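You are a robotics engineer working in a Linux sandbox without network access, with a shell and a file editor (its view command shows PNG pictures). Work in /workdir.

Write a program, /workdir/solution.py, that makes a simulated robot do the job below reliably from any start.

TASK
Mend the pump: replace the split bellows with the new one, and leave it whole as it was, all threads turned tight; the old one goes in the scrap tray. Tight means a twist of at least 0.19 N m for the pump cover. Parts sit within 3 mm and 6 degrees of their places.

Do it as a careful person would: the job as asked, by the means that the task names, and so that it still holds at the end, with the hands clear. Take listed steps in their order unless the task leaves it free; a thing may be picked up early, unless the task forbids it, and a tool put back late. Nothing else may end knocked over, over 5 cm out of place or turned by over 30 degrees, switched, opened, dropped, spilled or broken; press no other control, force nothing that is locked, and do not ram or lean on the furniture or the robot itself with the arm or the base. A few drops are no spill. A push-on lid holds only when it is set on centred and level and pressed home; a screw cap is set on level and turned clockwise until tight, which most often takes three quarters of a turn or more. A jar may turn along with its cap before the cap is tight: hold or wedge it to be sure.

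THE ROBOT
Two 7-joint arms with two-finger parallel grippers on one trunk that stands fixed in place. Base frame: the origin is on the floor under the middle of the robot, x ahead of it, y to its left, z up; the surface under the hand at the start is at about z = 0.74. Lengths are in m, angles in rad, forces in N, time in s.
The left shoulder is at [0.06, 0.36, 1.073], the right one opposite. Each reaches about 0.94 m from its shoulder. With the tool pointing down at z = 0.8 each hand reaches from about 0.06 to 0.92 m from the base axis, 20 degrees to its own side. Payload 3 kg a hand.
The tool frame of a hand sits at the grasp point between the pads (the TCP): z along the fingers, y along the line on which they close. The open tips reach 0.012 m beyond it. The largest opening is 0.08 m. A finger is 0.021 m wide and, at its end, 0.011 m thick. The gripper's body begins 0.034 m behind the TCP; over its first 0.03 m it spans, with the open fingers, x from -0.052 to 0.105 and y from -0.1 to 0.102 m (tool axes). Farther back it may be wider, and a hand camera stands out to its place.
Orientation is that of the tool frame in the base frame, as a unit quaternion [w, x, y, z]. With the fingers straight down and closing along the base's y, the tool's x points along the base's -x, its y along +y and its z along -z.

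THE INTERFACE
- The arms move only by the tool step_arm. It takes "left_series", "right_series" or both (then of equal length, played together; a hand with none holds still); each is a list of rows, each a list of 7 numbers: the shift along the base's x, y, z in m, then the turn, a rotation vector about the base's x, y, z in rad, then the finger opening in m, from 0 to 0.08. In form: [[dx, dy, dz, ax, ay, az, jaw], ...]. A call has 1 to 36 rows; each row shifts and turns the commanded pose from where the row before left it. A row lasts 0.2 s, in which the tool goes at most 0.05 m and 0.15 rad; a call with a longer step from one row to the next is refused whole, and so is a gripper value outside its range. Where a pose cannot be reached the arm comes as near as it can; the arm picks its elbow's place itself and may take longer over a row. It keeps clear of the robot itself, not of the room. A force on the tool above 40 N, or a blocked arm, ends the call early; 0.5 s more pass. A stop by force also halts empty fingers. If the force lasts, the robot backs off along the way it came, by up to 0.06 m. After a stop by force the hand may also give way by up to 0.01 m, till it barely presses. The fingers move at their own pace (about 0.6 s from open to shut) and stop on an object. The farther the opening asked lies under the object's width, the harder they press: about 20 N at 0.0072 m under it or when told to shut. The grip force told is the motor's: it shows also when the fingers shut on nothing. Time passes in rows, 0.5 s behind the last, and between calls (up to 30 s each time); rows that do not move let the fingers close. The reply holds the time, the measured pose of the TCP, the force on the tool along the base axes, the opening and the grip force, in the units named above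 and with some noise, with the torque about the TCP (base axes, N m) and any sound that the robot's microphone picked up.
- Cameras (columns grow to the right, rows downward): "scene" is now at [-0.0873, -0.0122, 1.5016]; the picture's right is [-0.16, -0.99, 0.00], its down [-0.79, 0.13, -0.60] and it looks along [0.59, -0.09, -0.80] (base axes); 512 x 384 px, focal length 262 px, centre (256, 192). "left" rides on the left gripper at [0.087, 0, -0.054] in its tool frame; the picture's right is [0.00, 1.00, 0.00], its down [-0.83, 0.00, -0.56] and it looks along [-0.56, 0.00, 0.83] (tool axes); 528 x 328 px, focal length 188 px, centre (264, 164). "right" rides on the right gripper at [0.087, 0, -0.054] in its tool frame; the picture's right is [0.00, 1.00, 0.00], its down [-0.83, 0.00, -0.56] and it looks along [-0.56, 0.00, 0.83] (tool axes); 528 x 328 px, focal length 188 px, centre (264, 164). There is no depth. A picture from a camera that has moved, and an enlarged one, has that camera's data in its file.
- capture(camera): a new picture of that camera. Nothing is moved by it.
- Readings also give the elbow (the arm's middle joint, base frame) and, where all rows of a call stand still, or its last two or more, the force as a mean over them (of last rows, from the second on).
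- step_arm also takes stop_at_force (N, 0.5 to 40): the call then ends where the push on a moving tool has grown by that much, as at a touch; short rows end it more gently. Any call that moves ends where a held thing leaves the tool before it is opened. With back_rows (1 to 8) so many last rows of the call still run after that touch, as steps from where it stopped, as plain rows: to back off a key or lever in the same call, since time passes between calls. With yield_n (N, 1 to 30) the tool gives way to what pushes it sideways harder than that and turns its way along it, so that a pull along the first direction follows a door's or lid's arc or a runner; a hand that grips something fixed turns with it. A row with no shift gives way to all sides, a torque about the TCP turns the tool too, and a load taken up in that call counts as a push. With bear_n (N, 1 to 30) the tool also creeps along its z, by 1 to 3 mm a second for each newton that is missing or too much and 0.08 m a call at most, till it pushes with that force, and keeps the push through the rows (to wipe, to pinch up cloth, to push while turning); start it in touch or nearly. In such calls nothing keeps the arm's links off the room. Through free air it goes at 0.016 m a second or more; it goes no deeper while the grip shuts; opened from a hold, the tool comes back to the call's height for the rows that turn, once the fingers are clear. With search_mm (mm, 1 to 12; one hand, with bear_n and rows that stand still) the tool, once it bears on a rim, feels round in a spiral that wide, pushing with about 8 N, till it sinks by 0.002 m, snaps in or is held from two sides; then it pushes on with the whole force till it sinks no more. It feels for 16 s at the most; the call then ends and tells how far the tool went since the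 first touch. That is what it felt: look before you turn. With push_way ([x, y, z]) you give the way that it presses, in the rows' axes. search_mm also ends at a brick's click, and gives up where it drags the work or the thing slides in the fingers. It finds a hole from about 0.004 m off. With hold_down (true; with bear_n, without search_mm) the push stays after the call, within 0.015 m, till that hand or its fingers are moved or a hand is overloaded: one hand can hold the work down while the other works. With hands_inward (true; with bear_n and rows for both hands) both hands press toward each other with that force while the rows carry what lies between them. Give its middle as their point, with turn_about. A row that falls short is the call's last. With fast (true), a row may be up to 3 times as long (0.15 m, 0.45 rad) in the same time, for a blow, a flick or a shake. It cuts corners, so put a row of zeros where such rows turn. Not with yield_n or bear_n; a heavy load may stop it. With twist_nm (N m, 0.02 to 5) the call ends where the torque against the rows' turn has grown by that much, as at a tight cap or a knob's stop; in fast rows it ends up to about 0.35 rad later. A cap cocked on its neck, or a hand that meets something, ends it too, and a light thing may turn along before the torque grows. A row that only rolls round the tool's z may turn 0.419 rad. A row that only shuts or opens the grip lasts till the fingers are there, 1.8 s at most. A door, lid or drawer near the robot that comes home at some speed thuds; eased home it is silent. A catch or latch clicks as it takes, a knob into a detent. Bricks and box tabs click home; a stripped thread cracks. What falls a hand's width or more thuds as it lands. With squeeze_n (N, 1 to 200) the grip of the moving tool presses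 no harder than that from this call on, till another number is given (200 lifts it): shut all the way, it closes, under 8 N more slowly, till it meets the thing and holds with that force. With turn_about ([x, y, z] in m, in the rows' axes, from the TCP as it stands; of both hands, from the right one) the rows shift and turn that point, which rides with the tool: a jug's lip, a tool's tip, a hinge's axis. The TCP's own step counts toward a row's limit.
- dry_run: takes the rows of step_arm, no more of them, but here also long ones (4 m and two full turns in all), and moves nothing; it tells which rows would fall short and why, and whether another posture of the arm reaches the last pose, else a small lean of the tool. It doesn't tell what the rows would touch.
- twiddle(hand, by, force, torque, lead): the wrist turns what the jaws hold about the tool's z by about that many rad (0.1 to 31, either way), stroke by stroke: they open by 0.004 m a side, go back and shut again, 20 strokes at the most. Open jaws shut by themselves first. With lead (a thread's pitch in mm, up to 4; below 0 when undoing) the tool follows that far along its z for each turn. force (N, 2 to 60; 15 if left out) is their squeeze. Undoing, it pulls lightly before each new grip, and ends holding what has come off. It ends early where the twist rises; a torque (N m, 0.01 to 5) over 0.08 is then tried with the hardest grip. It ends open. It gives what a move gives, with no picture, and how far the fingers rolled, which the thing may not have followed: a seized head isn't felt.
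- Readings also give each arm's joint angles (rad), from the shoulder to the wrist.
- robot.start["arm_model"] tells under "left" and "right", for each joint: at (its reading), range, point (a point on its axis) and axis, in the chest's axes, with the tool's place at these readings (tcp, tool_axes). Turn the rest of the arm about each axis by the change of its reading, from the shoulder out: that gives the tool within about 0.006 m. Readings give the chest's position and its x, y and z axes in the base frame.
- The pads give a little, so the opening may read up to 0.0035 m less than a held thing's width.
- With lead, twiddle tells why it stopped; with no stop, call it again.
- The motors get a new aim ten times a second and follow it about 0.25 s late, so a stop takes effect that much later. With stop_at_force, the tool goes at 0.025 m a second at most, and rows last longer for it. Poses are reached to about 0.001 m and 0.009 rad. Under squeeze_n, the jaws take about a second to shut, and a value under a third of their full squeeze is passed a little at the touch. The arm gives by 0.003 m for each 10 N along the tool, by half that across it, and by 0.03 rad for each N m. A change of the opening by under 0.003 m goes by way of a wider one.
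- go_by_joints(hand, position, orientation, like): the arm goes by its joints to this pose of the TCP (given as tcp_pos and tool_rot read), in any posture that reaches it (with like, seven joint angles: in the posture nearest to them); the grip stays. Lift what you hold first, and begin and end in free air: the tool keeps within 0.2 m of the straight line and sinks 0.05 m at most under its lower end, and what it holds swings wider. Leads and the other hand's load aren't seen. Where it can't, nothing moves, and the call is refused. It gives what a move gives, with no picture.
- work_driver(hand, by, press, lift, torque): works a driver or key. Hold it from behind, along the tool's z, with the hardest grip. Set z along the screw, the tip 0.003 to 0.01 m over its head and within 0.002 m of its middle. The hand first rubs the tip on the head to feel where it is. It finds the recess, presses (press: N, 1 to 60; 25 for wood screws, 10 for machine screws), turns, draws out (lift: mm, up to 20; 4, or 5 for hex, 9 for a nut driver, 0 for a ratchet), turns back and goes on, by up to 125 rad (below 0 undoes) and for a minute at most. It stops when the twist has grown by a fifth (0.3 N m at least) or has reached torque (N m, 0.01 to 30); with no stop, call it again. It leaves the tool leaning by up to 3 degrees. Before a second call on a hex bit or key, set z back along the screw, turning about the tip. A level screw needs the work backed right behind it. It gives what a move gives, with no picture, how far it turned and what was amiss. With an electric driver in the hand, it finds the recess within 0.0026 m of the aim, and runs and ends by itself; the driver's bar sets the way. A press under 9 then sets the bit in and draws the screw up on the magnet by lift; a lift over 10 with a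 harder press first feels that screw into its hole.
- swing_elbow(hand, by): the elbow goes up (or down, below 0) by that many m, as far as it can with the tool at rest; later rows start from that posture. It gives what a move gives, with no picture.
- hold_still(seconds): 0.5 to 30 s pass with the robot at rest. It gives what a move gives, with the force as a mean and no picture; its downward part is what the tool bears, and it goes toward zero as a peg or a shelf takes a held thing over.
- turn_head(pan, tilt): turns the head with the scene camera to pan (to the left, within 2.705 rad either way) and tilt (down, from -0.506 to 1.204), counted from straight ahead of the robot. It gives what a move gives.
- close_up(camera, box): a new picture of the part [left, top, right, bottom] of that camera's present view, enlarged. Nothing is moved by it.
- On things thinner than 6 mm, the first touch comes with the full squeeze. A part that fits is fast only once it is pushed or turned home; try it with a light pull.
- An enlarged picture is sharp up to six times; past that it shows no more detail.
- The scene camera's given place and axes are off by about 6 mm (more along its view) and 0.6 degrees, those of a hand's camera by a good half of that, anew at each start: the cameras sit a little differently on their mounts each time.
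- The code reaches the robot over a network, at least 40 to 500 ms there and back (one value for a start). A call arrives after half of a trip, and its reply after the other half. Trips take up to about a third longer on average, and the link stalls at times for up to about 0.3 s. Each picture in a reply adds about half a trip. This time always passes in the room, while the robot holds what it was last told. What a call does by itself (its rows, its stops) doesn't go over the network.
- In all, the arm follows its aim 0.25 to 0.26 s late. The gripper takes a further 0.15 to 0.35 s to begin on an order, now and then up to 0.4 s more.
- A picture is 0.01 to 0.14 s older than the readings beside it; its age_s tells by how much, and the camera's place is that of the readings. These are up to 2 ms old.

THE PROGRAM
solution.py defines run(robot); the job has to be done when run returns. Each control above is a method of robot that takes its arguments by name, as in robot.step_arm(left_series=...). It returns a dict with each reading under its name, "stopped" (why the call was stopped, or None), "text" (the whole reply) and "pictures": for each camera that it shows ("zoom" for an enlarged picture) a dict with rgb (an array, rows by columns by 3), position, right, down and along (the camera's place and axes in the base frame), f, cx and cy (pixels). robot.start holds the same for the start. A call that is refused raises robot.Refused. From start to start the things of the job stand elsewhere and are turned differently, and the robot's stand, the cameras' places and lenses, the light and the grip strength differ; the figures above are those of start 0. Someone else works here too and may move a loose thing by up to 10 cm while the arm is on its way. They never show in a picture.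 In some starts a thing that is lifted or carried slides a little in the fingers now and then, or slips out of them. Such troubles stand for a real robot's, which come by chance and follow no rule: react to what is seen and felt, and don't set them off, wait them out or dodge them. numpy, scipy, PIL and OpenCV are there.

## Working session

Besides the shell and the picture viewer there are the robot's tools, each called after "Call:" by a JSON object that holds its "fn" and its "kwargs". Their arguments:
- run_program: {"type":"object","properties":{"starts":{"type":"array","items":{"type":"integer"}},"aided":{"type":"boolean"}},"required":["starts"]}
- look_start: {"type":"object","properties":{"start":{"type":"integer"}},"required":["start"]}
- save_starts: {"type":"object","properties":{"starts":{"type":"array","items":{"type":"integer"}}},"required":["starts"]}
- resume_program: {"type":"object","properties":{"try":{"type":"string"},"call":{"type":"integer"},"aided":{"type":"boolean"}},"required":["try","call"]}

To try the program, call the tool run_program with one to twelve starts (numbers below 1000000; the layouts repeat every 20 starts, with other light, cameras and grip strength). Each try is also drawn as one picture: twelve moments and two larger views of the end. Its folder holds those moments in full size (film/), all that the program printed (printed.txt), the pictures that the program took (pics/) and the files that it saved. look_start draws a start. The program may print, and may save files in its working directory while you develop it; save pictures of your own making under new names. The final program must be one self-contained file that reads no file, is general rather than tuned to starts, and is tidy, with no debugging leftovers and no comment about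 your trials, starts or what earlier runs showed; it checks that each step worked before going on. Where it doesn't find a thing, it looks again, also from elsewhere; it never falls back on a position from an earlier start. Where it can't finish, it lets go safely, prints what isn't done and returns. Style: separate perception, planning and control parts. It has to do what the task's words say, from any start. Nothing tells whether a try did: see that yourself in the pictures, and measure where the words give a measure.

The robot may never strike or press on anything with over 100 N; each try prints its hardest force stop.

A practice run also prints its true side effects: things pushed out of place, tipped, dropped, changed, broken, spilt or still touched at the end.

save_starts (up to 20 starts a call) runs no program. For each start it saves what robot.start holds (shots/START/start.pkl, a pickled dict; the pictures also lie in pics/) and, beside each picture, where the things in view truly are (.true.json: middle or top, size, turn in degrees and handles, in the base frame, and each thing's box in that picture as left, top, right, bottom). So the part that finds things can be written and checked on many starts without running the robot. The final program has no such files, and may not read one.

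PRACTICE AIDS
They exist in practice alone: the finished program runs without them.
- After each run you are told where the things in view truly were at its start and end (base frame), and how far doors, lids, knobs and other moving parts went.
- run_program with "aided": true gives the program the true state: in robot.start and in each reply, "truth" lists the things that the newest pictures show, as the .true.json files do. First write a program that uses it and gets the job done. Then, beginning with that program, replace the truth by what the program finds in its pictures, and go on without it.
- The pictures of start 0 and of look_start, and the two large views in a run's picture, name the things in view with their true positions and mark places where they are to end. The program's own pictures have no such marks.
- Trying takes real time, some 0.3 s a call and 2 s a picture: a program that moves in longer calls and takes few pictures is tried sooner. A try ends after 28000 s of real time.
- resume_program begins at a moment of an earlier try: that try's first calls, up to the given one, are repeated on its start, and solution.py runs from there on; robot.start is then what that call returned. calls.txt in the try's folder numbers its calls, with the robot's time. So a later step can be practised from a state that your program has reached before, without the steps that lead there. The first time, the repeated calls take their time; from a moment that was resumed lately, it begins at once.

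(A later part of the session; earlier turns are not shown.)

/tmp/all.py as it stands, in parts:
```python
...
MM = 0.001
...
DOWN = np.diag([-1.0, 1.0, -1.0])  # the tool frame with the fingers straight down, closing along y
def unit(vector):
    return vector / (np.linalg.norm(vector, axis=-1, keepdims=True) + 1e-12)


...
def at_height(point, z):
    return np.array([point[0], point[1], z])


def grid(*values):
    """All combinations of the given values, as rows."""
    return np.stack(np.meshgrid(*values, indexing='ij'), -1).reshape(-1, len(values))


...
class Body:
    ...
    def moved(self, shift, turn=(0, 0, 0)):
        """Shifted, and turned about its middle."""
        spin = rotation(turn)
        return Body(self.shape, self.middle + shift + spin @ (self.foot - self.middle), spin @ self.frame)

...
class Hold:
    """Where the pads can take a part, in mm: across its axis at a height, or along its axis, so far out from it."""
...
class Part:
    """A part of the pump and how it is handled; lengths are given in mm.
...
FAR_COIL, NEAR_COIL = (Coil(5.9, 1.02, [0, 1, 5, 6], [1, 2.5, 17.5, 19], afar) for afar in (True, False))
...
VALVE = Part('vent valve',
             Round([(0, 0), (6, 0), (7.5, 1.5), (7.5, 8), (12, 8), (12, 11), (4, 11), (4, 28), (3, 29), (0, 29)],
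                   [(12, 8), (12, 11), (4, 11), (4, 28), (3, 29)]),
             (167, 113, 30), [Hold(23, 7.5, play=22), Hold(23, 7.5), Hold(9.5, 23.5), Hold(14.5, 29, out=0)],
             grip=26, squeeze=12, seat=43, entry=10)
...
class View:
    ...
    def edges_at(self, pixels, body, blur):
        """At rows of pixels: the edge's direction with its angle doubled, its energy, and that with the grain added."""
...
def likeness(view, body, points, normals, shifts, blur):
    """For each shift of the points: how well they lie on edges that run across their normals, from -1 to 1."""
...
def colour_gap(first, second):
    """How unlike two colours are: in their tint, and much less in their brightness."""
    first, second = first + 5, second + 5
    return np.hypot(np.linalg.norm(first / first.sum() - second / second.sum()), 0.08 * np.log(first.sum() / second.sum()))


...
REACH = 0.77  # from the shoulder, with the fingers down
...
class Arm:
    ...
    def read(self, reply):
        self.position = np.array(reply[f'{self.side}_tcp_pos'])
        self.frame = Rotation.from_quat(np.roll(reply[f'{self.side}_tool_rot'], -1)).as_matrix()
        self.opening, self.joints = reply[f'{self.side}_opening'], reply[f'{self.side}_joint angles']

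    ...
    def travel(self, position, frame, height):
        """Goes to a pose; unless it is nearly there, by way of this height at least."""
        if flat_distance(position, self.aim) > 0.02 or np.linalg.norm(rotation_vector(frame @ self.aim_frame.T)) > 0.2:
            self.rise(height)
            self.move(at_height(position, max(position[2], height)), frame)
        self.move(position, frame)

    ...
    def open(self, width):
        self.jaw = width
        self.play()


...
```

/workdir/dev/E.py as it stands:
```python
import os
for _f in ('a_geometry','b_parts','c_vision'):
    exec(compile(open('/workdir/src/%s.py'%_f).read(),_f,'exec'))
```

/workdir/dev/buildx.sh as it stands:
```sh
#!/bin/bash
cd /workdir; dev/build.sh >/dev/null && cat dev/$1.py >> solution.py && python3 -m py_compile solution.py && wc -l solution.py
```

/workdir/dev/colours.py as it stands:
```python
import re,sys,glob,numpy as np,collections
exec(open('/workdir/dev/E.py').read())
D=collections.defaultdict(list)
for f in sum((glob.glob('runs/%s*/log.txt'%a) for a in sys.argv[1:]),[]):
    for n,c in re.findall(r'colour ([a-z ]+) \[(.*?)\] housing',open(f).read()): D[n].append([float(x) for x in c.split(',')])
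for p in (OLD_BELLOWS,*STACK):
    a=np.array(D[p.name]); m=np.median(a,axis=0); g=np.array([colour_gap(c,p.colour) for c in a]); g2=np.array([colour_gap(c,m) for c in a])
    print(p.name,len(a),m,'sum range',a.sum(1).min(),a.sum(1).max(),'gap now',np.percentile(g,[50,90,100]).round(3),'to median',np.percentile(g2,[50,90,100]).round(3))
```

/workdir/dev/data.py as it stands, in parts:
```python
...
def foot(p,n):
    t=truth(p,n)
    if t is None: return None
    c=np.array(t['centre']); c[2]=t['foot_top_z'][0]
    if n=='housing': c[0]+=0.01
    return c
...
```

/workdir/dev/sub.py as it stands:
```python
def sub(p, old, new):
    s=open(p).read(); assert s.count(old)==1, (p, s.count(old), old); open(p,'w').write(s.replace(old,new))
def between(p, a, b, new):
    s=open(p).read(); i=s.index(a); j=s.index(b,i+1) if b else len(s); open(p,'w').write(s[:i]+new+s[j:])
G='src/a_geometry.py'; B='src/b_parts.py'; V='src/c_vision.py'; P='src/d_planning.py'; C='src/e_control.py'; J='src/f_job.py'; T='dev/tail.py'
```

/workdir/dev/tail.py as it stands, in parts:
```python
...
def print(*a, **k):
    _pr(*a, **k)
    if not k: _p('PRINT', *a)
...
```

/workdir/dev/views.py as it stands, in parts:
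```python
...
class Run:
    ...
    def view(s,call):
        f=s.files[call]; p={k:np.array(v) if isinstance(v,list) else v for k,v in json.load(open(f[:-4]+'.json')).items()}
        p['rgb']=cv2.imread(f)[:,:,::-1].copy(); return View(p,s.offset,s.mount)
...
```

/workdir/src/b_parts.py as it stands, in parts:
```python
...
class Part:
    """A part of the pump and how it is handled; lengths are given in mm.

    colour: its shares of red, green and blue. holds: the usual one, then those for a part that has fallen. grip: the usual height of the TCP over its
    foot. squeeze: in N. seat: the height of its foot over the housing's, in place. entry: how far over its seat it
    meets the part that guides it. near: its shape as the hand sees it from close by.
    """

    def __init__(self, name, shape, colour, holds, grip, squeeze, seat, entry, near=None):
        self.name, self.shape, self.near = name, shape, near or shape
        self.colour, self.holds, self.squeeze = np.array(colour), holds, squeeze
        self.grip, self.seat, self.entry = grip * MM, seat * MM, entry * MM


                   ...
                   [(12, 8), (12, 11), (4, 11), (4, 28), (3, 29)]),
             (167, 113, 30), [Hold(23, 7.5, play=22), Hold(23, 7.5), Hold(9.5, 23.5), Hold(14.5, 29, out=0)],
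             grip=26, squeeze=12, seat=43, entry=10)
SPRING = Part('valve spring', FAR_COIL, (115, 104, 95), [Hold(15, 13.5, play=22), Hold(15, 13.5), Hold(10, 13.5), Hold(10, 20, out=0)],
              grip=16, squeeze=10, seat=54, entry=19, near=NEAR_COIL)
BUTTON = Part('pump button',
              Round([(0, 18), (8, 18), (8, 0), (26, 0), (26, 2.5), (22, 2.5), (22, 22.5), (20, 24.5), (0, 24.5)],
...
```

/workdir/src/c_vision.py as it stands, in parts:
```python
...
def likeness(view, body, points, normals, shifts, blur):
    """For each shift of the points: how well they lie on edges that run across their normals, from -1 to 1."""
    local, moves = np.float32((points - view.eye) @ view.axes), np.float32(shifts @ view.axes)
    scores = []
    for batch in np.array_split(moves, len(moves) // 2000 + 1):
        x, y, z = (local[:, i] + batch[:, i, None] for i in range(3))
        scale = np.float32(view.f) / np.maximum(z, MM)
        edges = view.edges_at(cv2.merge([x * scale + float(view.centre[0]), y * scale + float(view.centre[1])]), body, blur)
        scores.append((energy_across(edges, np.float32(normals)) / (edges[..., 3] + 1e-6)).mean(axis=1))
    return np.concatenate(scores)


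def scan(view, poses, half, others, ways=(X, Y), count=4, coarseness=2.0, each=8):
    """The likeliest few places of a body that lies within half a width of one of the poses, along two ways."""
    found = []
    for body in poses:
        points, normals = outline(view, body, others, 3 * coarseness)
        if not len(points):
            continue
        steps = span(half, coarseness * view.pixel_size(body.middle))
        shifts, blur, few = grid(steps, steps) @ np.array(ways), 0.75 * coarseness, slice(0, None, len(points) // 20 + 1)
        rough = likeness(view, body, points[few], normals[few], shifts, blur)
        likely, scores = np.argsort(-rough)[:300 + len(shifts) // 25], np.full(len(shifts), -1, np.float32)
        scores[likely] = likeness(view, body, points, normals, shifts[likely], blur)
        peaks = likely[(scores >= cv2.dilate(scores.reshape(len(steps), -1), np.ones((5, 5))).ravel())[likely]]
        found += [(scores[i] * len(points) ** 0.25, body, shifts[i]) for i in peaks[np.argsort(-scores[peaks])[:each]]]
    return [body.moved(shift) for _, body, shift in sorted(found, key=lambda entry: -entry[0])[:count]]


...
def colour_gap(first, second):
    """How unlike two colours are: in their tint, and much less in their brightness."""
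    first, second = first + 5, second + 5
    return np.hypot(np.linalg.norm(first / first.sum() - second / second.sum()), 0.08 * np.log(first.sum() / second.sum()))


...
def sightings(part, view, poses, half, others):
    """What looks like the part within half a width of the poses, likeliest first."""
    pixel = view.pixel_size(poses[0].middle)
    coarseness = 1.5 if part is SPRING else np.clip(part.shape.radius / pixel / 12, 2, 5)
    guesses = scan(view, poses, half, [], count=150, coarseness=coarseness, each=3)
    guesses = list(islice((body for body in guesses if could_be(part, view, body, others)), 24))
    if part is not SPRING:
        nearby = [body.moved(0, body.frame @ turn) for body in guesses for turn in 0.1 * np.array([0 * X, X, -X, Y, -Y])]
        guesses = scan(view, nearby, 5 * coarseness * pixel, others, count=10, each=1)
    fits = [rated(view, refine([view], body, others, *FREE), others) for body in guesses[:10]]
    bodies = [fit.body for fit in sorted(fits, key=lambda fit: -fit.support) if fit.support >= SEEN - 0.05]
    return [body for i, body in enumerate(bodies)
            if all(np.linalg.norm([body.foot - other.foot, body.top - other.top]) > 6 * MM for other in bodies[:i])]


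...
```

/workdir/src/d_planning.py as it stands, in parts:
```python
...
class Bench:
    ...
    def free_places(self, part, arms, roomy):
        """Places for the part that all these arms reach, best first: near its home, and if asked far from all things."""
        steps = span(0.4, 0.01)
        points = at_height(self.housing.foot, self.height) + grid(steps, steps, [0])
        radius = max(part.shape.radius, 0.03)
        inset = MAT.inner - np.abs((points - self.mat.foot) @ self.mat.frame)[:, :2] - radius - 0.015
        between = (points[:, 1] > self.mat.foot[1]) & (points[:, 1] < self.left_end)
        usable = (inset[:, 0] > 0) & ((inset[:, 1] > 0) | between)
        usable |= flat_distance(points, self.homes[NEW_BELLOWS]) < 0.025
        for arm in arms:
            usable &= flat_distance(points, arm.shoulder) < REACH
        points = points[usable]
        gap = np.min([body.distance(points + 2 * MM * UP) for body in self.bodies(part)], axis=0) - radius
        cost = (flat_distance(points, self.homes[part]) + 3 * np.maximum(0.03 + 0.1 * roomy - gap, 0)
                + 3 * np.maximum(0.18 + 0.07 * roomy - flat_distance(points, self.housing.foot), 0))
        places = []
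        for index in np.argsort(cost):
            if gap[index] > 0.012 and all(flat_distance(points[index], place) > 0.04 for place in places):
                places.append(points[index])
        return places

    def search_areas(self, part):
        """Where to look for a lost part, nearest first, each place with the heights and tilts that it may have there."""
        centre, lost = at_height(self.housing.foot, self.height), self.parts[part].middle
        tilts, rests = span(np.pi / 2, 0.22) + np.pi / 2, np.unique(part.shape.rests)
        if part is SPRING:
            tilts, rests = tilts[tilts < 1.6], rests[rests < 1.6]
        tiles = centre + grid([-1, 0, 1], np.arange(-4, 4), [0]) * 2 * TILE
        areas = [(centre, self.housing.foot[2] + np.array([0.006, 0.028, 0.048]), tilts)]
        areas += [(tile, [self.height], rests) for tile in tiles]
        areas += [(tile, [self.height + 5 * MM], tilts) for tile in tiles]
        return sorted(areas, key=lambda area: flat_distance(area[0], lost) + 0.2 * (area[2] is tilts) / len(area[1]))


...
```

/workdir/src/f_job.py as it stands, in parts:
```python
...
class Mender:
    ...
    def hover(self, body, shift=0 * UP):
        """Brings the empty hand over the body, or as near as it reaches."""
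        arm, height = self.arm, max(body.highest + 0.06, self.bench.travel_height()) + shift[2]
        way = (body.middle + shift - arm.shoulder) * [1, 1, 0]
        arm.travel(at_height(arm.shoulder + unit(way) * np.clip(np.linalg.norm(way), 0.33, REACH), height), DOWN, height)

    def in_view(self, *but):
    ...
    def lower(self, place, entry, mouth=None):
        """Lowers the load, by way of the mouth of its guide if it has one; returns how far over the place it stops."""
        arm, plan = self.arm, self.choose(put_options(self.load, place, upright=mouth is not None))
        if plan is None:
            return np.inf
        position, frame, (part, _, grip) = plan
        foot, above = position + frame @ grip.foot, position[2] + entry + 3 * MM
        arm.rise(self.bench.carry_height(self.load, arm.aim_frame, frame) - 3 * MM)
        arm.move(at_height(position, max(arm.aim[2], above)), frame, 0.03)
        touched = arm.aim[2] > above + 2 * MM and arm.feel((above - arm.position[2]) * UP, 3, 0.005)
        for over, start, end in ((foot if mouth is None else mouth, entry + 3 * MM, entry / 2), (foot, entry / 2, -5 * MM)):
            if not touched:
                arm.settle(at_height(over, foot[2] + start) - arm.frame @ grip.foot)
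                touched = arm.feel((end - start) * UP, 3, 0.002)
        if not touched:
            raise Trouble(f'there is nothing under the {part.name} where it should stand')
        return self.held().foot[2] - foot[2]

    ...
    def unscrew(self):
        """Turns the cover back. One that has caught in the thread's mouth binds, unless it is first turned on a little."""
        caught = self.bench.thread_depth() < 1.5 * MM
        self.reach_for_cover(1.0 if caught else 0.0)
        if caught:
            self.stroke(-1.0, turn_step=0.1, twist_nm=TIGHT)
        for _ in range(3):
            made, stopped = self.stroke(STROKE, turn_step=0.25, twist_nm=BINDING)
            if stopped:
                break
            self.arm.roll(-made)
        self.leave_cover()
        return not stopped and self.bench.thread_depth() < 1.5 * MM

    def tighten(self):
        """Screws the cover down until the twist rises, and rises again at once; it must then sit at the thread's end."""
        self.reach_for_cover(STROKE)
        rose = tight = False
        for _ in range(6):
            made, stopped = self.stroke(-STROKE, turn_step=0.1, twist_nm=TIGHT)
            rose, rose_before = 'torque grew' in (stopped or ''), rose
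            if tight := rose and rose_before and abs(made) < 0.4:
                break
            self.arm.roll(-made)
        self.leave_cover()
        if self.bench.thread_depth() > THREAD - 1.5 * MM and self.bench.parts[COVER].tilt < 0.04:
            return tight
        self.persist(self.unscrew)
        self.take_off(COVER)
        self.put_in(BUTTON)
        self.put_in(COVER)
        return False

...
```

```bash
cd /workdir; grep -h "colour vent valve" runs/03[56]*/log.txt | sed 's/housing.*//' | awk '{$1="";$2="";print}' | sort -t'[' -k2 -n | awk 'NR%4==1 || NR>58'; grep -l "colour vent valve" runs/03[56]*/log.txt | wc -l; python3 - <<'E'
import re,glob,numpy as np
exec(open('/workdir/dev/E.py').read())
for f in sorted(glob.glob('/workdir/runs/03[56]*/log.txt')):
    for m in re.finditer(r'\[(\d+) \d+\]\s+colour vent valve \[(.*?)\] housing',open(f).read()):
        c=np.array([float(x) for x in m[2].split(',')]); g=colour_gap(c,VALVE.colour)
        if g>0.06: print(f,m[1],c,round(g,3))
E
```

```text
  colour vent valve [125.0, 78.0, 16.0]
  colour vent valve [131.0, 89.0, 19.0]
  colour vent valve [138.0, 92.0, 19.0]
  colour vent valve [141.0, 92.0, 20.0]
  colour vent valve [145.0, 97.0, 19.0]
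  colour vent valve [147.0, 95.0, 16.0]
  colour vent valve [148.0, 103.0, 35.0]
  colour vent valve [149.0, 93.5, 17.0]
  colour vent valve [152.0, 108.0, 44.0]
  colour vent valve [156.0, 108.0, 32.0]
  colour vent valve [159.5, 103.0, 20.0]
  colour vent valve [165.0, 114.0, 31.0]
  colour vent valve [174.0, 120.0, 29.0]
  colour vent valve [181.5, 123.0, 50.5]
  colour vent valve [184.0, 124.0, 34.0]
  colour vent valve [185.5, 120.5, 24.5]
  colour vent valve [188.0, 130.0, 27.5]
  colour vent valve [188.5, 142.0, 100.5]
  colour vent valve [191.5, 128.0, 24.0]
  colour vent valve [192.0, 125.0, 32.0]
  colour vent valve [192.0, 129.0, 33.0]
16
/workdir/runs/036_start17/log.txt 276 [149.  106.   43.5] 0.061
/workdir/runs/036_start21/log.txt 131 [147.  98.  43.] 0.062
/workdir/runs/036_start22/log.txt 132 [188.5 142.  100.5] 0.166
/workdir/runs/036_start22/log.txt 280 [175. 133.  95.] 0.169
```

```bash
cd /workdir; cp -r src dev/src_v2; cat > /tmp/p.py <<'E'
exec(open('dev/sub.py').read())
sub(B,'''    colour: its shares of red, green and blue. holds: the usual one, then those for a part that has fallen. grip: the usual height of the TCP over its
    foot. squeeze: in N. seat: the height of its foot over the housing's, in place. entry: how far over its seat it
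    meets the part that guides it. near: its shape as the hand sees it from close by.
''','''    colour: its red, green and blue in ordinary light
    holds: the usual one, then those for a part that has fallen
    grip: the usual height of the TCP over its foot
    squeeze: the force of the grip, in N
    seat: the height of its foot over the housing's, when it is in place
    entry: how far over its seat it meets the part that guides it
    near: its shape as the hand sees it from close by, if that is another
''')
sub(B,'''SPRING = Part('valve spring', FAR_COIL, (115, 104, 95), [Hold(15, 13.5, play=22), Hold(15, 13.5), Hold(10, 13.5), Hold(10, 20, out=0)],
''','''SPRING = Part('valve spring', FAR_COIL,
              (115, 104, 95), [Hold(15, 13.5, play=22), Hold(15, 13.5), Hold(10, 13.5), Hold(10, 20, out=0)],
''')
sub(B,'(167, 113, 30)','(165, 113, 47)')
sub(V,'''        edges = view.edges_at(cv2.merge([x * scale + float(view.centre[0]), y * scale + float(view.centre[1])]), body, blur)
''','''        pixels = cv2.merge([x * scale + float(view.centre[0]), y * scale + float(view.centre[1])])
        edges = view.edges_at(pixels, body, blur)
''')
sub(V,'''        shifts, blur, few = grid(steps, steps) @ np.array(ways), 0.75 * coarseness, slice(0, None, len(points) // 20 + 1)
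        rough = likeness(view, body, points[few], normals[few], shifts, blur)
''','''        shifts, blur, stride = grid(steps, steps) @ np.array(ways), 0.75 * coarseness, len(points) // 20 + 1
        rough = likeness(view, body, points[::stride], normals[::stride], shifts, blur)
''')
sub(V,'''    return np.hypot(np.linalg.norm(first / first.sum() - second / second.sum()), 0.08 * np.log(first.sum() / second.sum()))
''','''    tint = np.linalg.norm(first / first.sum() - second / second.sum())
    return np.hypot(tint, 0.08 * np.log(first.sum() / second.sum()))
''')
sub(V,'''        nearby = [body.moved(0, body.frame @ turn) for body in guesses for turn in 0.1 * np.array([0 * X, X, -X, Y, -Y])]
''','''        nearby = [body.moved(0, body.frame @ way * 0.1) for body in guesses for way in (0 * X, X, -X, Y, -Y)]
''')
sub(P,'"""Places for the part that all these arms reach, best first: near its home, and if asked far from all things."""','"""Places for the part that all these arms reach, best first: near its home; if roomy, far from all things."""')
sub(P,'"""Where to look for a lost part, nearest first, each place with the heights and tilts that it may have there."""','"""Where to look for a lost part, nearest first: places, with the heights and tilts that it may have there."""')
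sub(J,'''        arm.travel(at_height(arm.shoulder + unit(way) * np.clip(np.linalg.norm(way), 0.33, REACH), height), DOWN, height)
''','''        nearest = arm.shoulder + unit(way) * np.clip(np.linalg.norm(way), 0.33, REACH)
        arm.travel(at_height(nearest, height), DOWN, height)
''')
sub(J,'''        for over, start, end in ((foot if mouth is None else mouth, entry + 3 * MM, entry / 2), (foot, entry / 2, -5 * MM)):
''','''        legs = (foot if mouth is None else mouth, entry + 3 * MM, entry / 2), (foot, entry / 2, -5 * MM)
        for over, start, end in legs:
''')
sub(J,'"""Turns the cover back. One that has caught in the thread\'s mouth binds, unless it is first turned on a little."""','"""Turns the cover back. One that sits in the thread\'s mouth would bind, so it is first turned on a little."""')
sub(J,'"""Screws the cover down until the twist rises, and rises again at once; it must then sit at the thread\'s end."""','"""Screws the cover down until the twist rises twice in a row; it must then sit level at the thread\'s end."""')
E
python3 /tmp/p.py; awk 'length>120 {print FILENAME":"FNR": "length}' src/*.py; python3 dev/colours.py 035 036 | grep vent; echo "1.0 plate button" > dev/drop.cfg; dev/buildx.sh x_drop
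```

```text
vent valve 64 [152.   103.    26.25] sum range 219.0 431.0 gap now [0.067 0.093 0.113] to median [0.025 0.056 0.172]
1720 solution.py
```

```bash
cd /workdir; python3 - <<'E'
import re,glob,numpy as np
exec(open('/workdir/dev/E.py').read())
a=[np.array([float(x) for x in m.split(',')]) for f in glob.glob('/workdir/runs/03[56]*/log.txt') for m in re.findall(r'colour vent valve \[(.*?)\] housing',open(f).read())]
for c in [(165,113,47),(160,110,44),(160,110,42),(160,110,47),(158,108,45)]:
    g=np.array([colour_gap(x,np.array(c)) for x in a]); print(c,np.sort(g)[-5:].round(3),a[g.argmax()])
E
```

```text
(165, 113, 47) [0.098 0.099 0.099 0.11  0.113] [175. 133.  95.]
(160, 110, 44) [0.094 0.094 0.094 0.115 0.118] [175. 133.  95.]
(160, 110, 42) [0.087 0.088 0.088 0.121 0.124] [175. 133.  95.]
(160, 110, 47) [0.103 0.103 0.103 0.106 0.109] [175. 133.  95.]
(158, 108, 45) [0.098 0.098 0.099 0.111 0.113] [175. 133.  95.]
```

Call:
{"fn": "run_program", "kwargs": {"starts": [10,11,12], "aided": true}}

```text
start 10: the program ran to its end; ended at 463 s after 316 calls; force stops 0; side effects: none; picture: runs/037_start10/film.png
truly, at the start (base frame, m): new bellows middle [0.745, 0.129, 0.763], turned 73.0 degrees; pump button middle [0.63, -0.07, 0.818], turned -90.0 degrees; pump cover middle [0.63, -0.07, 0.814], turned -90.0 degrees; scrap tray top [0.547, 0.102, 0.744], turned -168.0 degrees; scrap tray middle [0.547, 0.102, 0.755], turned -168.0 degrees; pump lid housing middle [0.62, -0.07, 0.779], turned -90.0 degrees
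truly, at the end (base frame, m): new bellows middle [0.745, 0.129, 0.763], turned 73.0 degrees; pressure plate middle [0.629, -0.071, 0.792], turned -89.0 degrees; vent valve middle [0.629, -0.07, 0.807], turned -89.0 degrees; valve spring middle [0.629, -0.07, 0.814], turned -89.0 degrees; pump button middle [0.539, -0.298, 0.752], turned 0.0 degrees; pump cover middle [0.71, -0.37, 0.753], turned 66.0 degrees; split bellows middle [0.629, -0.07, 0.778], turned -89.0 degrees; scrap tray top [0.547, 0.102, 0.744], turned -168.0 degrees; spare stopper middle [0.6, -0.6, 0.755], turned 90.0 degrees; cream spares box left inner wall middle [0.607, -0.722, 0.741], turned to 0.0 degrees (shut 90.0, open 0.0); cream spares box left wall top middle [0.607, -0.754, 0.741], turned to 0.0 degrees (shut 90.0, open 0.0); cream spares box left front ear middle [0.524, -0.797, 0.741], turned to -0.0 degrees (shut 90.0, open 0.0)
truly, parts that move: cream spares box left inner wall turns from 90 (shut) to 0 (open) degrees: 0 at the start, 0 to 0 on the way, 0 at the end; cream spares box left wall top turns from 90 (shut) to 0 (open) degrees: 0 at the start, 0 to 0 on the way, 0 at the end; cream spares box left front ear turns from 90 (shut) to 0 (open) degrees: -0 at the start, -0 to -0 on the way, -0 at the end; cream spares box left back ear turns from 90 (shut) to 0 (open) degrees: 0 at the start, 0 to 0 on the way, 0 at the end; cream spares box left outer wall turns from 90 (shut) to 0 (open) degrees: -0 at the start, -0 to -0 on the way, -0 at the end; cream spares box left lid wing turns from 90 (shut) to 0 (open) degrees: 0 at the start, 0 to 0 on the way, 0 at the end
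Once more: injected drop of the pump button.
Once more: the right arm does not reach [ 0.548 -0.298  0.798].
Once more: there is nothing under the pump button where it should stand.
Once more: there is nothing under the pump button where it should stand.
Once more: there is nothing under the pump button where it should stand.
Once more: there is nothing under the pump button where it should stand.
Once more: there is nothing under the pump button where it should stand.
Gave up: there is nothing under the pump button where it should stand. Not done: take the pump button off; take the valve spring off; take the vent valve off; take the pressure plate off; put the split bellows in the scrap tray; put the new bellows in; put the pressure plate in; put the vent valve in; put the valve spring in; put the pump button in; put the pump cover in; screw the cover tight; see that the split bellows still lies in the tray.
The hand could not be cleared as planned: there is nothing under the pump button where it should stand.

start 11: the program ran to its end; ended at 739 s after 505 calls; force stops 0; side effects: none; picture: runs/037_start11/film.png
truly, at the start (base frame, m): new bellows middle [0.582, 0.073, 0.763], turned 86.0 degrees; pump button middle [0.43, -0.07, 0.818], turned -90.0 degrees; pump cover middle [0.43, -0.07, 0.814], turned -90.0 degrees; scrap tray top [0.441, 0.125, 0.744], turned -84.0 degrees; scrap tray middle [0.441, 0.125, 0.755], turned -84.0 degrees; pump lid housing middle [0.42, -0.07, 0.779], turned -90.0 degrees; leaflet middle [0.794, -0.103, 0.873], turned -99.0 degrees
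truly, at the end (base frame, m): new bellows middle [0.43, -0.069, 0.778], turned 87.0 degrees; pressure plate middle [0.431, -0.069, 0.792], turned -73.0 degrees; vent valve middle [0.431, -0.069, 0.807], turned -83.0 degrees; pump button middle [0.36, -0.276, 0.752], turned 98.0 degrees; pump cover middle [0.511, -0.37, 0.753], turned 65.0 degrees; split bellows middle [0.44, 0.126, 0.767], turned -89.0 degrees; scrap tray top [0.441, 0.125, 0.744], turned -84.0 degrees; spare stopper middle [0.4, -0.6, 0.755], turned 90.0 degrees; cream spares box left inner wall middle [0.407, -0.722, 0.741], turned to 0.0 degrees (shut 90.0, open 0.0); cream spares box left wall top middle [0.407, -0.754, 0.741], turned to 0.0 degrees (shut 90.0, open 0.0); cream spares box left outer wall middle [0.407, -0.787, 0.741], turned to -0.0 degrees (shut 90.0, open 0.0); cream spares box left back ear middle [0.489, -0.797, 0.741], turned to 0.0 degrees (shut 90.0, open 0.0); cream spares box left front ear middle [0.324, -0.797, 0.741], turned to -0.0 degrees (shut 90.0, open 0.0)
truly, parts that move: cream spares box left inner wall turns from 90 (shut) to 0 (open) degrees: 0 at the start, 0 to 0 on the way, 0 at the end; cream spares box left outer wall turns from 90 (shut) to 0 (open) degrees: -0 at the start, -0 to -0 on the way, -0 at the end; cream spares box left back ear turns from 90 (shut) to 0 (open) degrees: 0 at the start, 0 to 0 on the way, 0 at the end; cream spares box left front ear turns from 90 (shut) to 0 (open) degrees: -0 at the start, -0 to -0 on the way, -0 at the end; cream spares box left lid wing turns from 90 (shut) to 0 (open) degrees: 0 at the start, 0 to 0 on the way, 0 at the end; cream spares box left wall top turns from 90 (shut) to 0 (open) degrees: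 0 at the start, 0 to 0 on the way, 0 at the end
Once more: injected drop of the pump button.
Once more: injected drop of the pressure plate.
Once more: injected drop of the pressure plate.
Once more: the new bellows is not before the fingers.
Once more: injected drop of the pump button.
Once more: the right arm does not reach [ 0.335 -0.309  0.865].
Once more: the right arm does not reach [ 0.333 -0.317  0.884].
Once more: the right arm does not reach [ 0.333 -0.317  0.887].
Once more: the right arm does not reach [ 0.334 -0.318  0.89 ].
Once more: the right arm does not reach [ 0.335 -0.319  0.891].
Once more: the right arm does not reach [ 0.336 -0.32   0.895].
Once more: the right arm does not reach [ 0.337 -0.321  0.9  ].
Once more: the right arm does not reach [ 0.337 -0.322  0.905].
Gave up: the right arm does not reach [ 0.337 -0.322  0.905]. Not done: put the pump button in; put the pump cover in; screw the cover tight; see that the split bellows still lies in the tray.

start 12: the program ran to its end; ended at 2480 s after 1285 calls; force stops 0; side effects: none; picture: runs/037_start12/film.png
truly, at the start (base frame, m): new bellows middle [0.628, 0.131, 0.763], turned -11.0 degrees; pump button middle [0.53, -0.12, 0.818], turned -90.0 degrees; pump cover middle [0.53, -0.12, 0.814], turned -90.0 degrees; scrap tray top [0.46, 0.112, 0.744], turned -87.0 degrees; pump lid housing middle [0.52, -0.12, 0.779], turned -90.0 degrees; scrap tray middle [0.46, 0.112, 0.755], turned -87.0 degrees; leaflet middle [0.831, -0.102, 0.873], turned -90.0 degrees
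truly, at the end (base frame, m): new bellows middle [0.532, -0.12, 0.778], turned -14.0 degrees; pressure plate middle [0.532, -0.12, 0.792], turned -180.0 degrees; vent valve middle [0.532, -0.12, 0.807], turned -90.0 degrees; valve spring middle [0.531, -0.121, 0.814], turned -90.0 degrees; pump cover middle [0.622, -0.42, 0.753], turned 66.0 degrees; split bellows middle [0.46, 0.112, 0.767], turned -95.0 degrees; scrap tray top [0.46, 0.112, 0.744], turned -87.0 degrees; spare stopper middle [0.5, -0.65, 0.755], turned 90.0 degrees; cream spares box left inner wall middle [0.507, -0.772, 0.741], turned to 0.0 degrees (shut 90.0, open 0.0); cream spares box left wall top middle [0.507, -0.804, 0.741], turned to 0.0 degrees (shut 90.0, open 0.0)
truly, parts that move: cream spares box left inner wall turns from 90 (shut) to 0 (open) degrees: 0 at the start, 0 to 0 on the way, 0 at the end; cream spares box left back ear turns from 90 (shut) to 0 (open) degrees: 0 at the start, 0 to 0 on the way, 0 at the end; cream spares box left outer wall turns from 90 (shut) to 0 (open) degrees: -0 at the start, -0 to -0 on the way, -0 at the end; cream spares box left lid wing turns from 90 (shut) to 0 (open) degrees: 0 at the start, 0 to 0 on the way, 0 at the end; cream spares box left front ear turns from 90 (shut) to 0 (open) degrees: -0 at the start, -0 to -0 on the way, -0 at the end; cream spares box lid turns from 90 (shut) to 0 (open) degrees: -0 at the start, -0 to -0 on the way, -0 at the end; cream spares box back wall turns from 90 (shut) to 0 (open) degrees: -0 at the start, -0 to -0 on the way, -0 at the end; cream spares box tuck flap turns from 90 (shut) to 0 (open) degrees: -0 at the start, -0 to -0 on the way, -0 at the end
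Once more: injected drop of the pump button.
Once more: injected drop of the pressure plate.
Once more: the new bellows is not before the fingers.
Once more: injected drop of the pressure plate.
Once more: injected drop of the pump button.
Once more: the pump button is not before the fingers.
Gave up: the pump button is not to be found. Not done: put the pump button in; put the pump cover in; screw the cover tight; see that the split bellows still lies in the tray.
```

```bash
cd /workdir; cat dev/lg.py; python3 dev/lg.py 037_start10 70 200 "" 190 | grep -v DRY | head -120
```

```text
"""lg.py run from to [regex]: log lines between call numbers"""
import sys,re
run,a,b=sys.argv[1],int(sys.argv[2]),int(sys.argv[3]); pat=sys.argv[4] if len(sys.argv)>4 else 'INJECT|sightings|twice|-> (find|pick|lower)|PRINT|DRY|out of reach|heard'
for l in open(f'runs/{run}/log.txt'):
    m=re.match(r'\[(\d+) ',l)
    if m and a<=int(m.group(1))<=b and re.search(pat,l):
        l=re.sub(r' +',' ',l.rstrip()); l=re.sub(r"'|\('truth', | T \[.*?\]|np.float64",'',l); print(l[:int(sys.argv[5]) if len(sys.argv)>5 else 175])
[71 100] step [0.7097, -0.3697, 0.7677] F [-0.2, 0.5, -0.4] op 0.0572 stopped in row 4 (right hand): the force on the tool changed by as much as was asked; the commanded pose now lies on the
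[71 100] -> lower (gap -0.3, off, [0.7, -0.3], tilt 0, rot, [-0.0, 0.0, -0.0])
[73 103] FIND pump cover right
[75 104] measure (0.7098 -0.3697 0.7400 tilt 0.0) sup 0.77 d [-0.2 0. 0. ] 0.4s
[75 104] -> find ([0.7098, -0.3697, 0.7533], tilt 0, [0.71, -0.37, 0.753], 0))
[75 104] colour pump cover [29.0, 24.0, 19.0] housing (0.6292 -0.0694 0.7504 tilt 0.0)
[75 104] TAKE_OFF pump button right
[75 104] FIND pump button right
[78 108] arm moved on [-0.6 -0.3 0.3]
[78 108] measure (0.6290 -0.0689 0.8064 tilt 0.0) sup 0.77 d [-0.5 0.8 0. ] 1.4s
[79 108] -> find ([0.629, -0.0689, 0.8187], tilt 0, [0.629, -0.069, 0.818], 0))
[79 108] colour pump button [186.0, 159.0, 130.0] housing (0.6293 -0.0694 0.7504 tilt 0.0)
[79 108] PICK pump button right
[81 116] measure (0.6288 -0.0689 0.8069 tilt 0.1) sup 0.82 d [-0.3 -0. 0.5] 1.4s
[83 119] measure (0.6287 -0.0689 0.8069 tilt 0.1) sup 0.73 d [-0.1 0.1 0. ] 0.8s
[87 124] measure_held (0.6288 -0.0692 0.8383 tilt 0.2) sup 0.65 slide [ 0.7 0.3 -0.4] 0.4s
[87 124] -> pick (op, 0.0433, hold, 0, grip, (-0.0010 -0.0000 0.0181 tilt 180.0), rot, [0.0, -0.0, -0.0])
[87 124] PARK right
[87 124] INJECT pump button from pump row 1 of 7
[89 131] TROUBLE in park injected drop of the pump button
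[89 131] PRINT Once more: injected drop of the pump button.
[89 131] RECOVER right
[92 134] FIND pump button right
[95 137] measure (0.6232 -0.0705 0.8084 tilt 0.0) sup 0.22 d [-5.6 -1.2 0. ] 2.0s
[95 137] measure (0.6242 -0.0703 0.8064 tilt 0.0) sup 0.24 d [-5.1 -0.9 0. ] 2.1s
[95 137] SEARCH pump button right
[97 142] sightings 30 poses at [ 0.63 -0.07 0.75]: [(0.6574 -0.1365 0.7561 tilt 87.4), (0.6455 -0.1466 0.7783 tilt 110.4), (0.6581 -0.1496 0.7600 tilt 105.1)] 2.2s
[99 146] arm moved on [-0.2 0.5 0. ]
[101 148] arm moved on [-0.5 -0.3 0.2]
[101 148] measure_twice (0.6862 -0.1481 0.7391 tilt 80.0) sup 0.25 colour [67.5 70. 74. ] 3.0s
[103 152] arm moved on [-0.2 0.2 0.4]
[105 153] measure_twice (0.6411 -0.1495 0.7783 tilt 102.0) sup 0.18 colour [58. 58. 60.] 3.8s
[108 159] sightings 879 poses at [ 0.63 -0.07 0.77]: [(0.6282 -0.0691 0.7876 tilt 15.0)] 16.7s
[110 178] arm moved on [-0.3 -0.2 0.4]
[112 179] arm moved on [-0.4 -0.2 0.4]
[112 179] measure_twice (0.6303 -0.0677 0.8012 tilt 170.1) sup 0.13 colour [96. 82. 71.] 3.5s
[115 185] arm moved on [-0.5 -0.1 0.1]
[115 185] sightings 30 poses at [ 0.5 -0.07 0.75]: [(0.5730 -0.1474 0.7751 tilt 110.3), (0.5571 -0.1505 0.7672 tilt 110.3)] 3.6s
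[117 190] arm moved on [-0.7 0.5 0.2]
[119 192] arm moved on [-0.2 -0. 0.6]
[119 192] measure_twice (0.5957 -0.1489 0.7794 tilt 102.0) sup 0.19 colour [45. 43. 44.] 3.5s
[123 198] measure_twice (0.5553 -0.1342 0.7518 tilt 180.0) sup 0.18 colour [57. 59. 63.] 4.0s
[126 205] sightings 30 poses at [0.63 0.06 0.75]: [] 5.9s
[128 214] sightings 30 poses at [ 0.63 -0.2 0.75]: [(0.6745 -0.2205 0.7655 tilt 179.5), (0.6773 -0.2202 0.7323 tilt 10.5)] 4.8s
[130 220] arm moved on [-0.4 0.4 0.1]
[132 221] arm moved on [-0.4 -0.3 0.1]
[132 221] measure_twice (0.6742 -0.2210 0.7657 tilt 180.0) sup 0.84 colour [102.5 87.5 69.5] 3.9s
[132 221] -> search ([0.6742, -0.221, 0.7535], tilt 180, [0.675, -0.221, 0.752], 180))
[132 221] -> find ([0.6742, -0.221, 0.7535], tilt 180, [0.675, -0.221, 0.752], 180))
[132 221] colour pump button [112.0, 93.0, 73.0] housing (0.6293 -0.0694 0.7504 tilt 0.0)
[132 221] PICK pump button right
[137 229] arm moved on [-0.9 -0.2 0.4]
[137 229] measure (0.6746 -0.2210 0.7657 tilt 180.0) sup 0.97 d [0.4 0.1 0. ] 1.0s
[140 236] arm moved on [-0.8 0. 0.5]
[140 236] measure (0.6744 -0.2209 0.7657 tilt 180.0) sup 0.95 d [-0.2 0.1 0. ] 0.6s
[143 240] arm moved on [-0.1 -0.2 0.5]
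[143 240] measure_held (0.6743 -0.2218 0.8633 tilt 179.7) sup 0.82 slide [ 0.9 0.1 -0.7] 0.5s
[143 240] -> pick (op, 0.0511, hold, 2, grip, (-0.0001 -0.0000 0.0014 tilt 39.9), rot, [0.09, 0.69, -0.26])
[143 240] PARK right
[145 242] measure_held (0.6741 -0.2217 0.8719 tilt 179.7) sup 0.79 slide [ 0.1 0.3 -0. ] 0.4s
[147 244] arm moved on [-0.3 -0.1 0.5]
[147 244] measure_held (0.5395 -0.2970 0.8707 tilt 139.9) sup 0.90 slide [ 0. 0.3 -0.1] 0.4s
[148 244] looks_empty True (0.5393 -0.2994 0.7404 tilt 0.0) 0.3s
[148 244] LOWER right
[155 258] step [0.5387, -0.3007, 0.7669] F [0.2, 0.2, -0.4] op 0.0511 stopped in row 5 (right hand): the force on the tool changed by as much as was asked; the commanded pose now lies on the
[155 258] -> lower (gap -0.8, off, [-0.6, -0.2], tilt 102, rot, [0.52, -0.52, 1.5])
[157 261] FIND pump button right
[160 266] measure (0.5439 -0.2980 0.7639 tilt 103.3) sup 0.47 d [ 5.1 1.6 -2.2] 0.8s
[160 266] SEARCH pump button right
[163 269] arm moved on [-0.4 -0. 0.4]
[163 269] sightings 30 poses at [ 0.5 -0.33 0.75]: [(0.5410 -0.2986 0.7676 tilt 101.0)] 2.9s
[165 273] arm moved on [-0.6 0.1 0.2]
[167 275] arm moved on [-0.5 0.1 0.2]
[167 275] measure_twice (0.5408 -0.2991 0.7684 tilt 102.0) sup 0.71 colour [154. 133. 107.] 2.8s
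[167 275] -> search ([0.5404, -0.2871, 0.7658], tilt 102, [0.542, -0.287, 0.764], 101))
[167 275] -> find ([0.5404, -0.2871, 0.7658], tilt 102, [0.542, -0.287, 0.764], 101))
[167 275] colour pump button [183.0, 158.0, 129.0] housing (0.6293 -0.0694 0.7504 tilt 0.0)
[167 275] FIND pump button right
[169 279] arm moved on [-0.6 0.1 0.4]
[169 279] measure (0.5416 -0.2990 0.7671 tilt 101.3) sup 0.81 d [ 0.8 0.1 -1.2] 1.2s
[169 279] -> find ([0.5411, -0.287, 0.7647], tilt 101, [0.542, -0.287, 0.764], 101))
[169 279] colour pump button [185.0, 159.5, 129.0] housing (0.6293 -0.0694 0.7504 tilt 0.0)
[169 279] PICK pump button right
[173 285] arm moved on [-0.2 -0.5 0.2]
[173 285] measure (0.5418 -0.2988 0.7671 tilt 101.3) sup 0.74 d [0.3 0.2 0. ] 1.1s
[175 292] arm moved on [-0.2 -0.4 0.4]
[175 292] measure (0.5419 -0.2989 0.7671 tilt 101.3) sup 0.86 d [ 0.1 -0.1 0. ] 1.0s
[181 299] arm moved on [-0.5 -0.6 0.2]
[181 299] measure_held (0.5408 -0.2999 0.8643 tilt 102.0) sup 0.85 slide [-0.2 0.5 -0.6] 0.5s
[181 299] -> pick (op, 0.0432, hold, 1, grip, (0.0186 -0.0000 0.0106 tilt 129.2), rot, [-0.71, 0.69, 1.49])
[181 299] PARK right
[183 301] arm moved on [-0.3 -0.4 0.4]
[183 301] measure_held (0.5407 -0.2990 0.8764 tilt 102.0) sup 0.85 slide [-0.2 -0. 0. ] 0.6s
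[185 305] arm moved on [-0.4 0.1 0.1]
[185 305] measure_held (0.5393 -0.2965 0.8582 tilt 50.8) sup 0.82 slide [-0. 0.2 0. ] 0.5s
[186 305] looks_empty True (0.5393 -0.2994 0.7404 tilt 0.0) 0.2s
[186 305] LOWER right
[189 310] step [0.5492, -0.296, 0.8483] F [-0.3, -0.2, -0.6] op 0.0432 right hand out of reach, approached as far as the arm can: row 6 (row 6: joint 6 at its end (1 is at the shoulder); sho
[190 311] step [0.5494, -0.2958, 0.8454] F [-0.4, -0.3, -0.2] op 0.0432 right hand out of reach, approached as far as the arm can: row 1 (row 1: joint 6 at its end (1 is at the shoulder); sh
[190 311] TROUBLE in lower the right arm does not reach [ 0.548 -0.298 0.798]
[190 311] TROUBLE in park the right arm does not reach [ 0.548 -0.298 0.798]
[190 311] PRINT Once more: the right arm does not reach [ 0.548 -0.298 0.798].
[190 311] RECOVER right
[191 312] PARK right
[193 313] measure_held (0.5407 -0.2957 0.8501 tilt 13.8) sup 0.78 slide [ 0.2 0.2 -0.1] 0.5s
[195 316] measure_held (0.5383 -0.2995 0.8582 tilt 51.1) sup 0.81 slide [-0.1 0.2 0.1] 0.4s
[196 316] looks_empty True (0.5393 -0.2994 0.7404 tilt 0.0) 0.3s
[196 316] LOWER right
[199 323] step [0.5464, -0.2951, 0.7954] F [0.1, -1.1, 0.2] op 0.0432 right hand out of reach, approached as far as the arm can: row 16 (row 16: joint 6 at its end (1 is at the shoulder); sh
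[200 324] step [0.5466, -0.2951, 0.7918] F [0.0, -0.3, -0.4] op 0.0432 right hand out of reach, approached as far as the arm can: row 1 (row 1: joint 6 at its end (1 is at the shoulder); sho
```

```bash
cd /workdir; grep -n "DRY" runs/037_start10/log.txt | cut -c1-260 | tail -8; grep "out of reach" runs/037_start10/log.txt | head -4 | cut -c1-420; python3 dev/lg.py 037_start10 200 235 "step|TROUBLE|LOWER" 150; echo; python3 dev/lg.py 037_start11 440 505 "INJECT|search|-> (find|pick|lower)|PRINT|out of reach|TROUBLE" 260; grep "DRY" runs/037_start11/log.txt | cut -c1-200 | tail -4
```

```text
129:[170 279] DRY every row is in reach
144:[187 305] DRY every row is in reach
156:[197 316] DRY every row is in reach
176:[218 341] DRY every row is in reach
196:[237 364] DRY every row is in reach
216:[258 389] DRY every row is in reach
236:[279 414] DRY every row is in reach
256:[299 438] DRY every row is in reach
[189 310]    step [0.5492, -0.296, 0.8483] F [-0.3, -0.2, -0.6] T [0.01, -0.01, 0.0] op 0.0432 right hand out of reach, approached as far as the arm can: row 6 (row 6: joint 6 at its end (1 is at the shoulder); short by 0.006 m and 0.0 rad)
[190 311]    step [0.5494, -0.2958, 0.8454] F [-0.4, -0.3, -0.2] T [0.03, -0.02, -0.03] op 0.0432 right hand out of reach, approached as far as the arm can: row 1 (row 1: joint 6 at its end (1 is at the shoulder); short by 0.021 m and 0.0 rad)
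[199 323]    step [0.5464, -0.2951, 0.7954] F [0.1, -1.1, 0.2] T [0.02, -0.02, -0.02] op 0.0432 right hand out of reach, approached as far as the arm can: row 16 (row 16: joint 6 at its end (1 is at the shoulder); short by 0.004 m and 0.0 rad)
[200 324]    step [0.5466, -0.2951, 0.7918] F [0.0, -0.3, -0.4] T [-0.01, -0.02, -0.01] op 0.0432 right hand out of reach, approached as far as the arm can: row 1 (row 1: joint 6 at its end (1 is at the shoulder); short by 0.009 m and 0.0 rad)
[200 324] step [0.5466, -0.2951, 0.7918] F [0.0, -0.3, -0.4] op 0.0432 right hand out of reach, approached as far as the arm can: row 1 (row 1: joint 
[201 325] step [0.5465, -0.2953, 0.7881] F [0.0, -0.9, 0.0] op 0.0432 right hand out of reach, approached as far as the arm can: row 1 (row 1: joint 6
[202 326] step [0.5467, -0.2953, 0.7851] F [-0.4, 0.2, 0.4] op 0.0432 right hand out of reach, approached as far as the arm can: row 1 (row 1: joint 6
[204 328] step [0.5467, -0.296, 0.7805] F [-0.7, -0.6, -0.5] op 0.0432 right hand out of reach, approached as far as the arm can: row 1 (row 1: joint 
[206 330] step [0.5458, -0.2957, 0.7767] F [0.6, -0.1, -0.1] op 0.0432 right hand out of reach, approached as far as the arm can: row 1 (row 1: joint 
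[209 333] step [0.5463, -0.295, 0.7723] F [0.0, -0.4, 0.1] op 0.0432 right hand out of reach, approached as far as the arm can: row 1 (row 1: joint 6 
[211 335] step [0.5463, -0.2953, 0.7667] F [-0.9, -0.7, 0.1] op 0.0432 right hand out of reach, approached as far as the arm can: row 5 (row 5: joint 
[211 335] TROUBLE in lower there is nothing under the pump button where it should stand
[211 335] TROUBLE in park there is nothing under the pump button where it should stand
[211 335] TROUBLE in recover there is nothing under the pump button where it should stand
[217 341] LOWER right
[220 348] step [0.5471, -0.2946, 0.7973] F [-0.3, 0.1, 0.3] op 0.0432 right hand out of reach, approached as far as the arm can: row 16 (row 16: joint
[221 349] step [0.5468, -0.2955, 0.7939] F [0.3, -0.3, 0.2] op 0.0432 right hand out of reach, approached as far as the arm can: row 1 (row 1: joint 6
[222 350] step [0.5465, -0.295, 0.7895] F [0.3, 0.9, -0.1] op 0.0432 right hand out of reach, approached as far as the arm can: row 1 (row 1: joint 6 
[223 351] step [0.5474, -0.2967, 0.7855] F [0.9, -0.6, 0.1] op 0.0432 right hand out of reach, approached as far as the arm can: row 1 (row 1: joint 6
[226 354] step [0.5458, -0.2957, 0.7798] F [-0.4, 0.5, -0.5] op 0.0432 right hand out of reach, approached as far as the arm can: row 1 (row 1: joint 
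[228 356] step [0.5462, -0.2966, 0.7742] F [-0.1, 0.6, 0.1] op 0.0432 right hand out of reach, approached as far as the arm can: row 1 (row 1: joint 6
[230 358] step [0.5463, -0.2954, 0.7711] F [-0.6, 0.0, 0.1] op 0.0432 right hand out of reach, approached as far as the arm can: row 2 (row 2: joint 6
[230 358] TROUBLE in lower there is nothing under the pump button where it should stand
[230 358] TROUBLE in park there is nothing under the pump button where it should stand
[230 358] TROUBLE in recover there is nothing under the pump button where it should stand

[446 657] -> pick (op, 0.0428, hold, 0, grip, (-0.0005 0.0000 0.0178 tilt 179.8), rot, [-0.0, 0.0, -0.27])
[446 657] INJECT pump button from bench row 3 of 6
[448 664] PRINT Once more: injected drop of the pump button.
[463 684] -> search ([0.4846, -0.2156, 0.7529], tilt 180, [0.485, -0.216, 0.752], 180))
[463 684] -> find ([0.4846, -0.2156, 0.7529], tilt 180, [0.485, -0.216, 0.752], 180))
[473 703] -> pick (op, 0.0506, hold, 2, grip, (0.0002 -0.0000 0.0005 tilt 40.4), rot, [0.0, 0.7, -0.0])
[480 711] step [0.3418, -0.2987, 0.869] F [1.0, 0.3, -0.2] op 0.0506 right hand out of reach, approached as far as the arm can: row 6 (row 6: joint 4 at its end (1 is at the shoulder); short by 0.002 m and 0.105 rad)
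[484 719] -> lower (gap 4.4, off, [0.3, 0.3], tilt 125, rot, [0.2, -0.21, 0.59])
[487 723] step [0.3377, -0.3085, 0.8508] F [-0.9, -0.9, -0.8] op 0.0614 right hand out of reach, approached as far as the arm can: row 2 (row 2: joint 4 at its end (1 is at the shoulder); short by 0.014 m and 0.0 rad)
[487 723] TROUBLE in find the right arm does not reach [ 0.335 -0.309 0.865]
[487 723] PRINT Once more: the right arm does not reach [ 0.335 -0.309 0.865].
[489 724] step [0.3378, -0.3088, 0.8537] F [-0.8, 0.9, -0.3] op 0.0614 right hand out of reach, approached as far as the arm can: row 1 (row 1: joint 4 at its end (1 is at the shoulder); short by 0.01 m and 0.0 rad)
[489 724] TROUBLE in recover the right arm does not reach [ 0.333 -0.317 0.884]
[489 724] PRINT Once more: the right arm does not reach [ 0.333 -0.317 0.884].
[491 726] step [0.3383, -0.3089, 0.8561] F [-0.2, 0.1, -0.3] op 0.0614 right hand out of reach, approached as far as the arm can: row 1 (row 1: joint 4 at its end (1 is at the shoulder); short by 0.009 m and 0.0 rad)
[491 726] TROUBLE in recover the right arm does not reach [ 0.333 -0.317 0.887]
[491 726] PRINT Once more: the right arm does not reach [ 0.333 -0.317 0.887].
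[493 727] step [0.3397, -0.31, 0.8578] F [-0.5, -0.3, 0.7] op 0.0614 right hand out of reach, approached as far as the arm can: row 1 (row 1: joint 4 at its end (1 is at the shoulder); short by 0.009 m and 0.0 rad)
[493 727] TROUBLE in recover the right arm does not reach [ 0.334 -0.318 0.89 ]
[493 727] PRINT Once more: the right arm does not reach [ 0.334 -0.318 0.89 ].
[495 729] step [0.3398, -0.3108, 0.8616] F [-0.2, 0.8, 0.2] op 0.0614 right hand out of reach, approached as far as the arm can: row 1 (row 1: joint 4 at its end (1 is at the shoulder); short by 0.01 m and 0.0 rad)
[495 729] TROUBLE in recover the right arm does not reach [ 0.335 -0.319 0.891]
[495 729] PRINT Once more: the right arm does not reach [ 0.335 -0.319 0.891].
[497 730] step [0.3408, -0.3121, 0.8663] F [0.5, 0.1, 0.6] op 0.0614 right hand out of reach, approached as far as the arm can: row 1 (row 1: joint 4 at its end (1 is at the shoulder); short by 0.006 m and 0.0 rad)
[497 730] TROUBLE in recover the right arm does not reach [ 0.336 -0.32 0.895]
[497 730] PRINT Once more: the right arm does not reach [ 0.336 -0.32 0.895].
[499 732] step [0.3414, -0.3133, 0.8709] F [0.2, 0.5, 0.2] op 0.0614 right hand out of reach, approached as far as the arm can: row 1 (row 1: joint 4 at its end (1 is at the shoulder); short by 0.008 m and 0.0 rad)
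[499 732] TROUBLE in recover the right arm does not reach [ 0.337 -0.321 0.9 ]
[499 732] PRINT Once more: the right arm does not reach [ 0.337 -0.321 0.9 ].
[501 734] step [0.3424, -0.3159, 0.8805] F [-0.6, -0.4, 0.5] op 0.0614 right hand out of reach, approached as far as the arm can: row 2 (row 2: joint 4 at its end (1 is at the shoulder); short by 0.012 m and 0.0 rad)
[501 734] TROUBLE in recover the right arm does not reach [ 0.337 -0.322 0.905]
[501 734] PRINT Once more: the right arm does not reach [ 0.337 -0.322 0.905].
[501 734] PRINT Gave up: the right arm does not reach [ 0.337 -0.322 0.905]. Not done: put the pump button in; put the pump cover in; screw the cover tight; see that the split bellows still lies in the tray.
[395 595] DRY every row is in reach
[437 645] DRY every row is in reach
[464 684] DRY every row is in reach
[479 708] DRY every row is in reach
```

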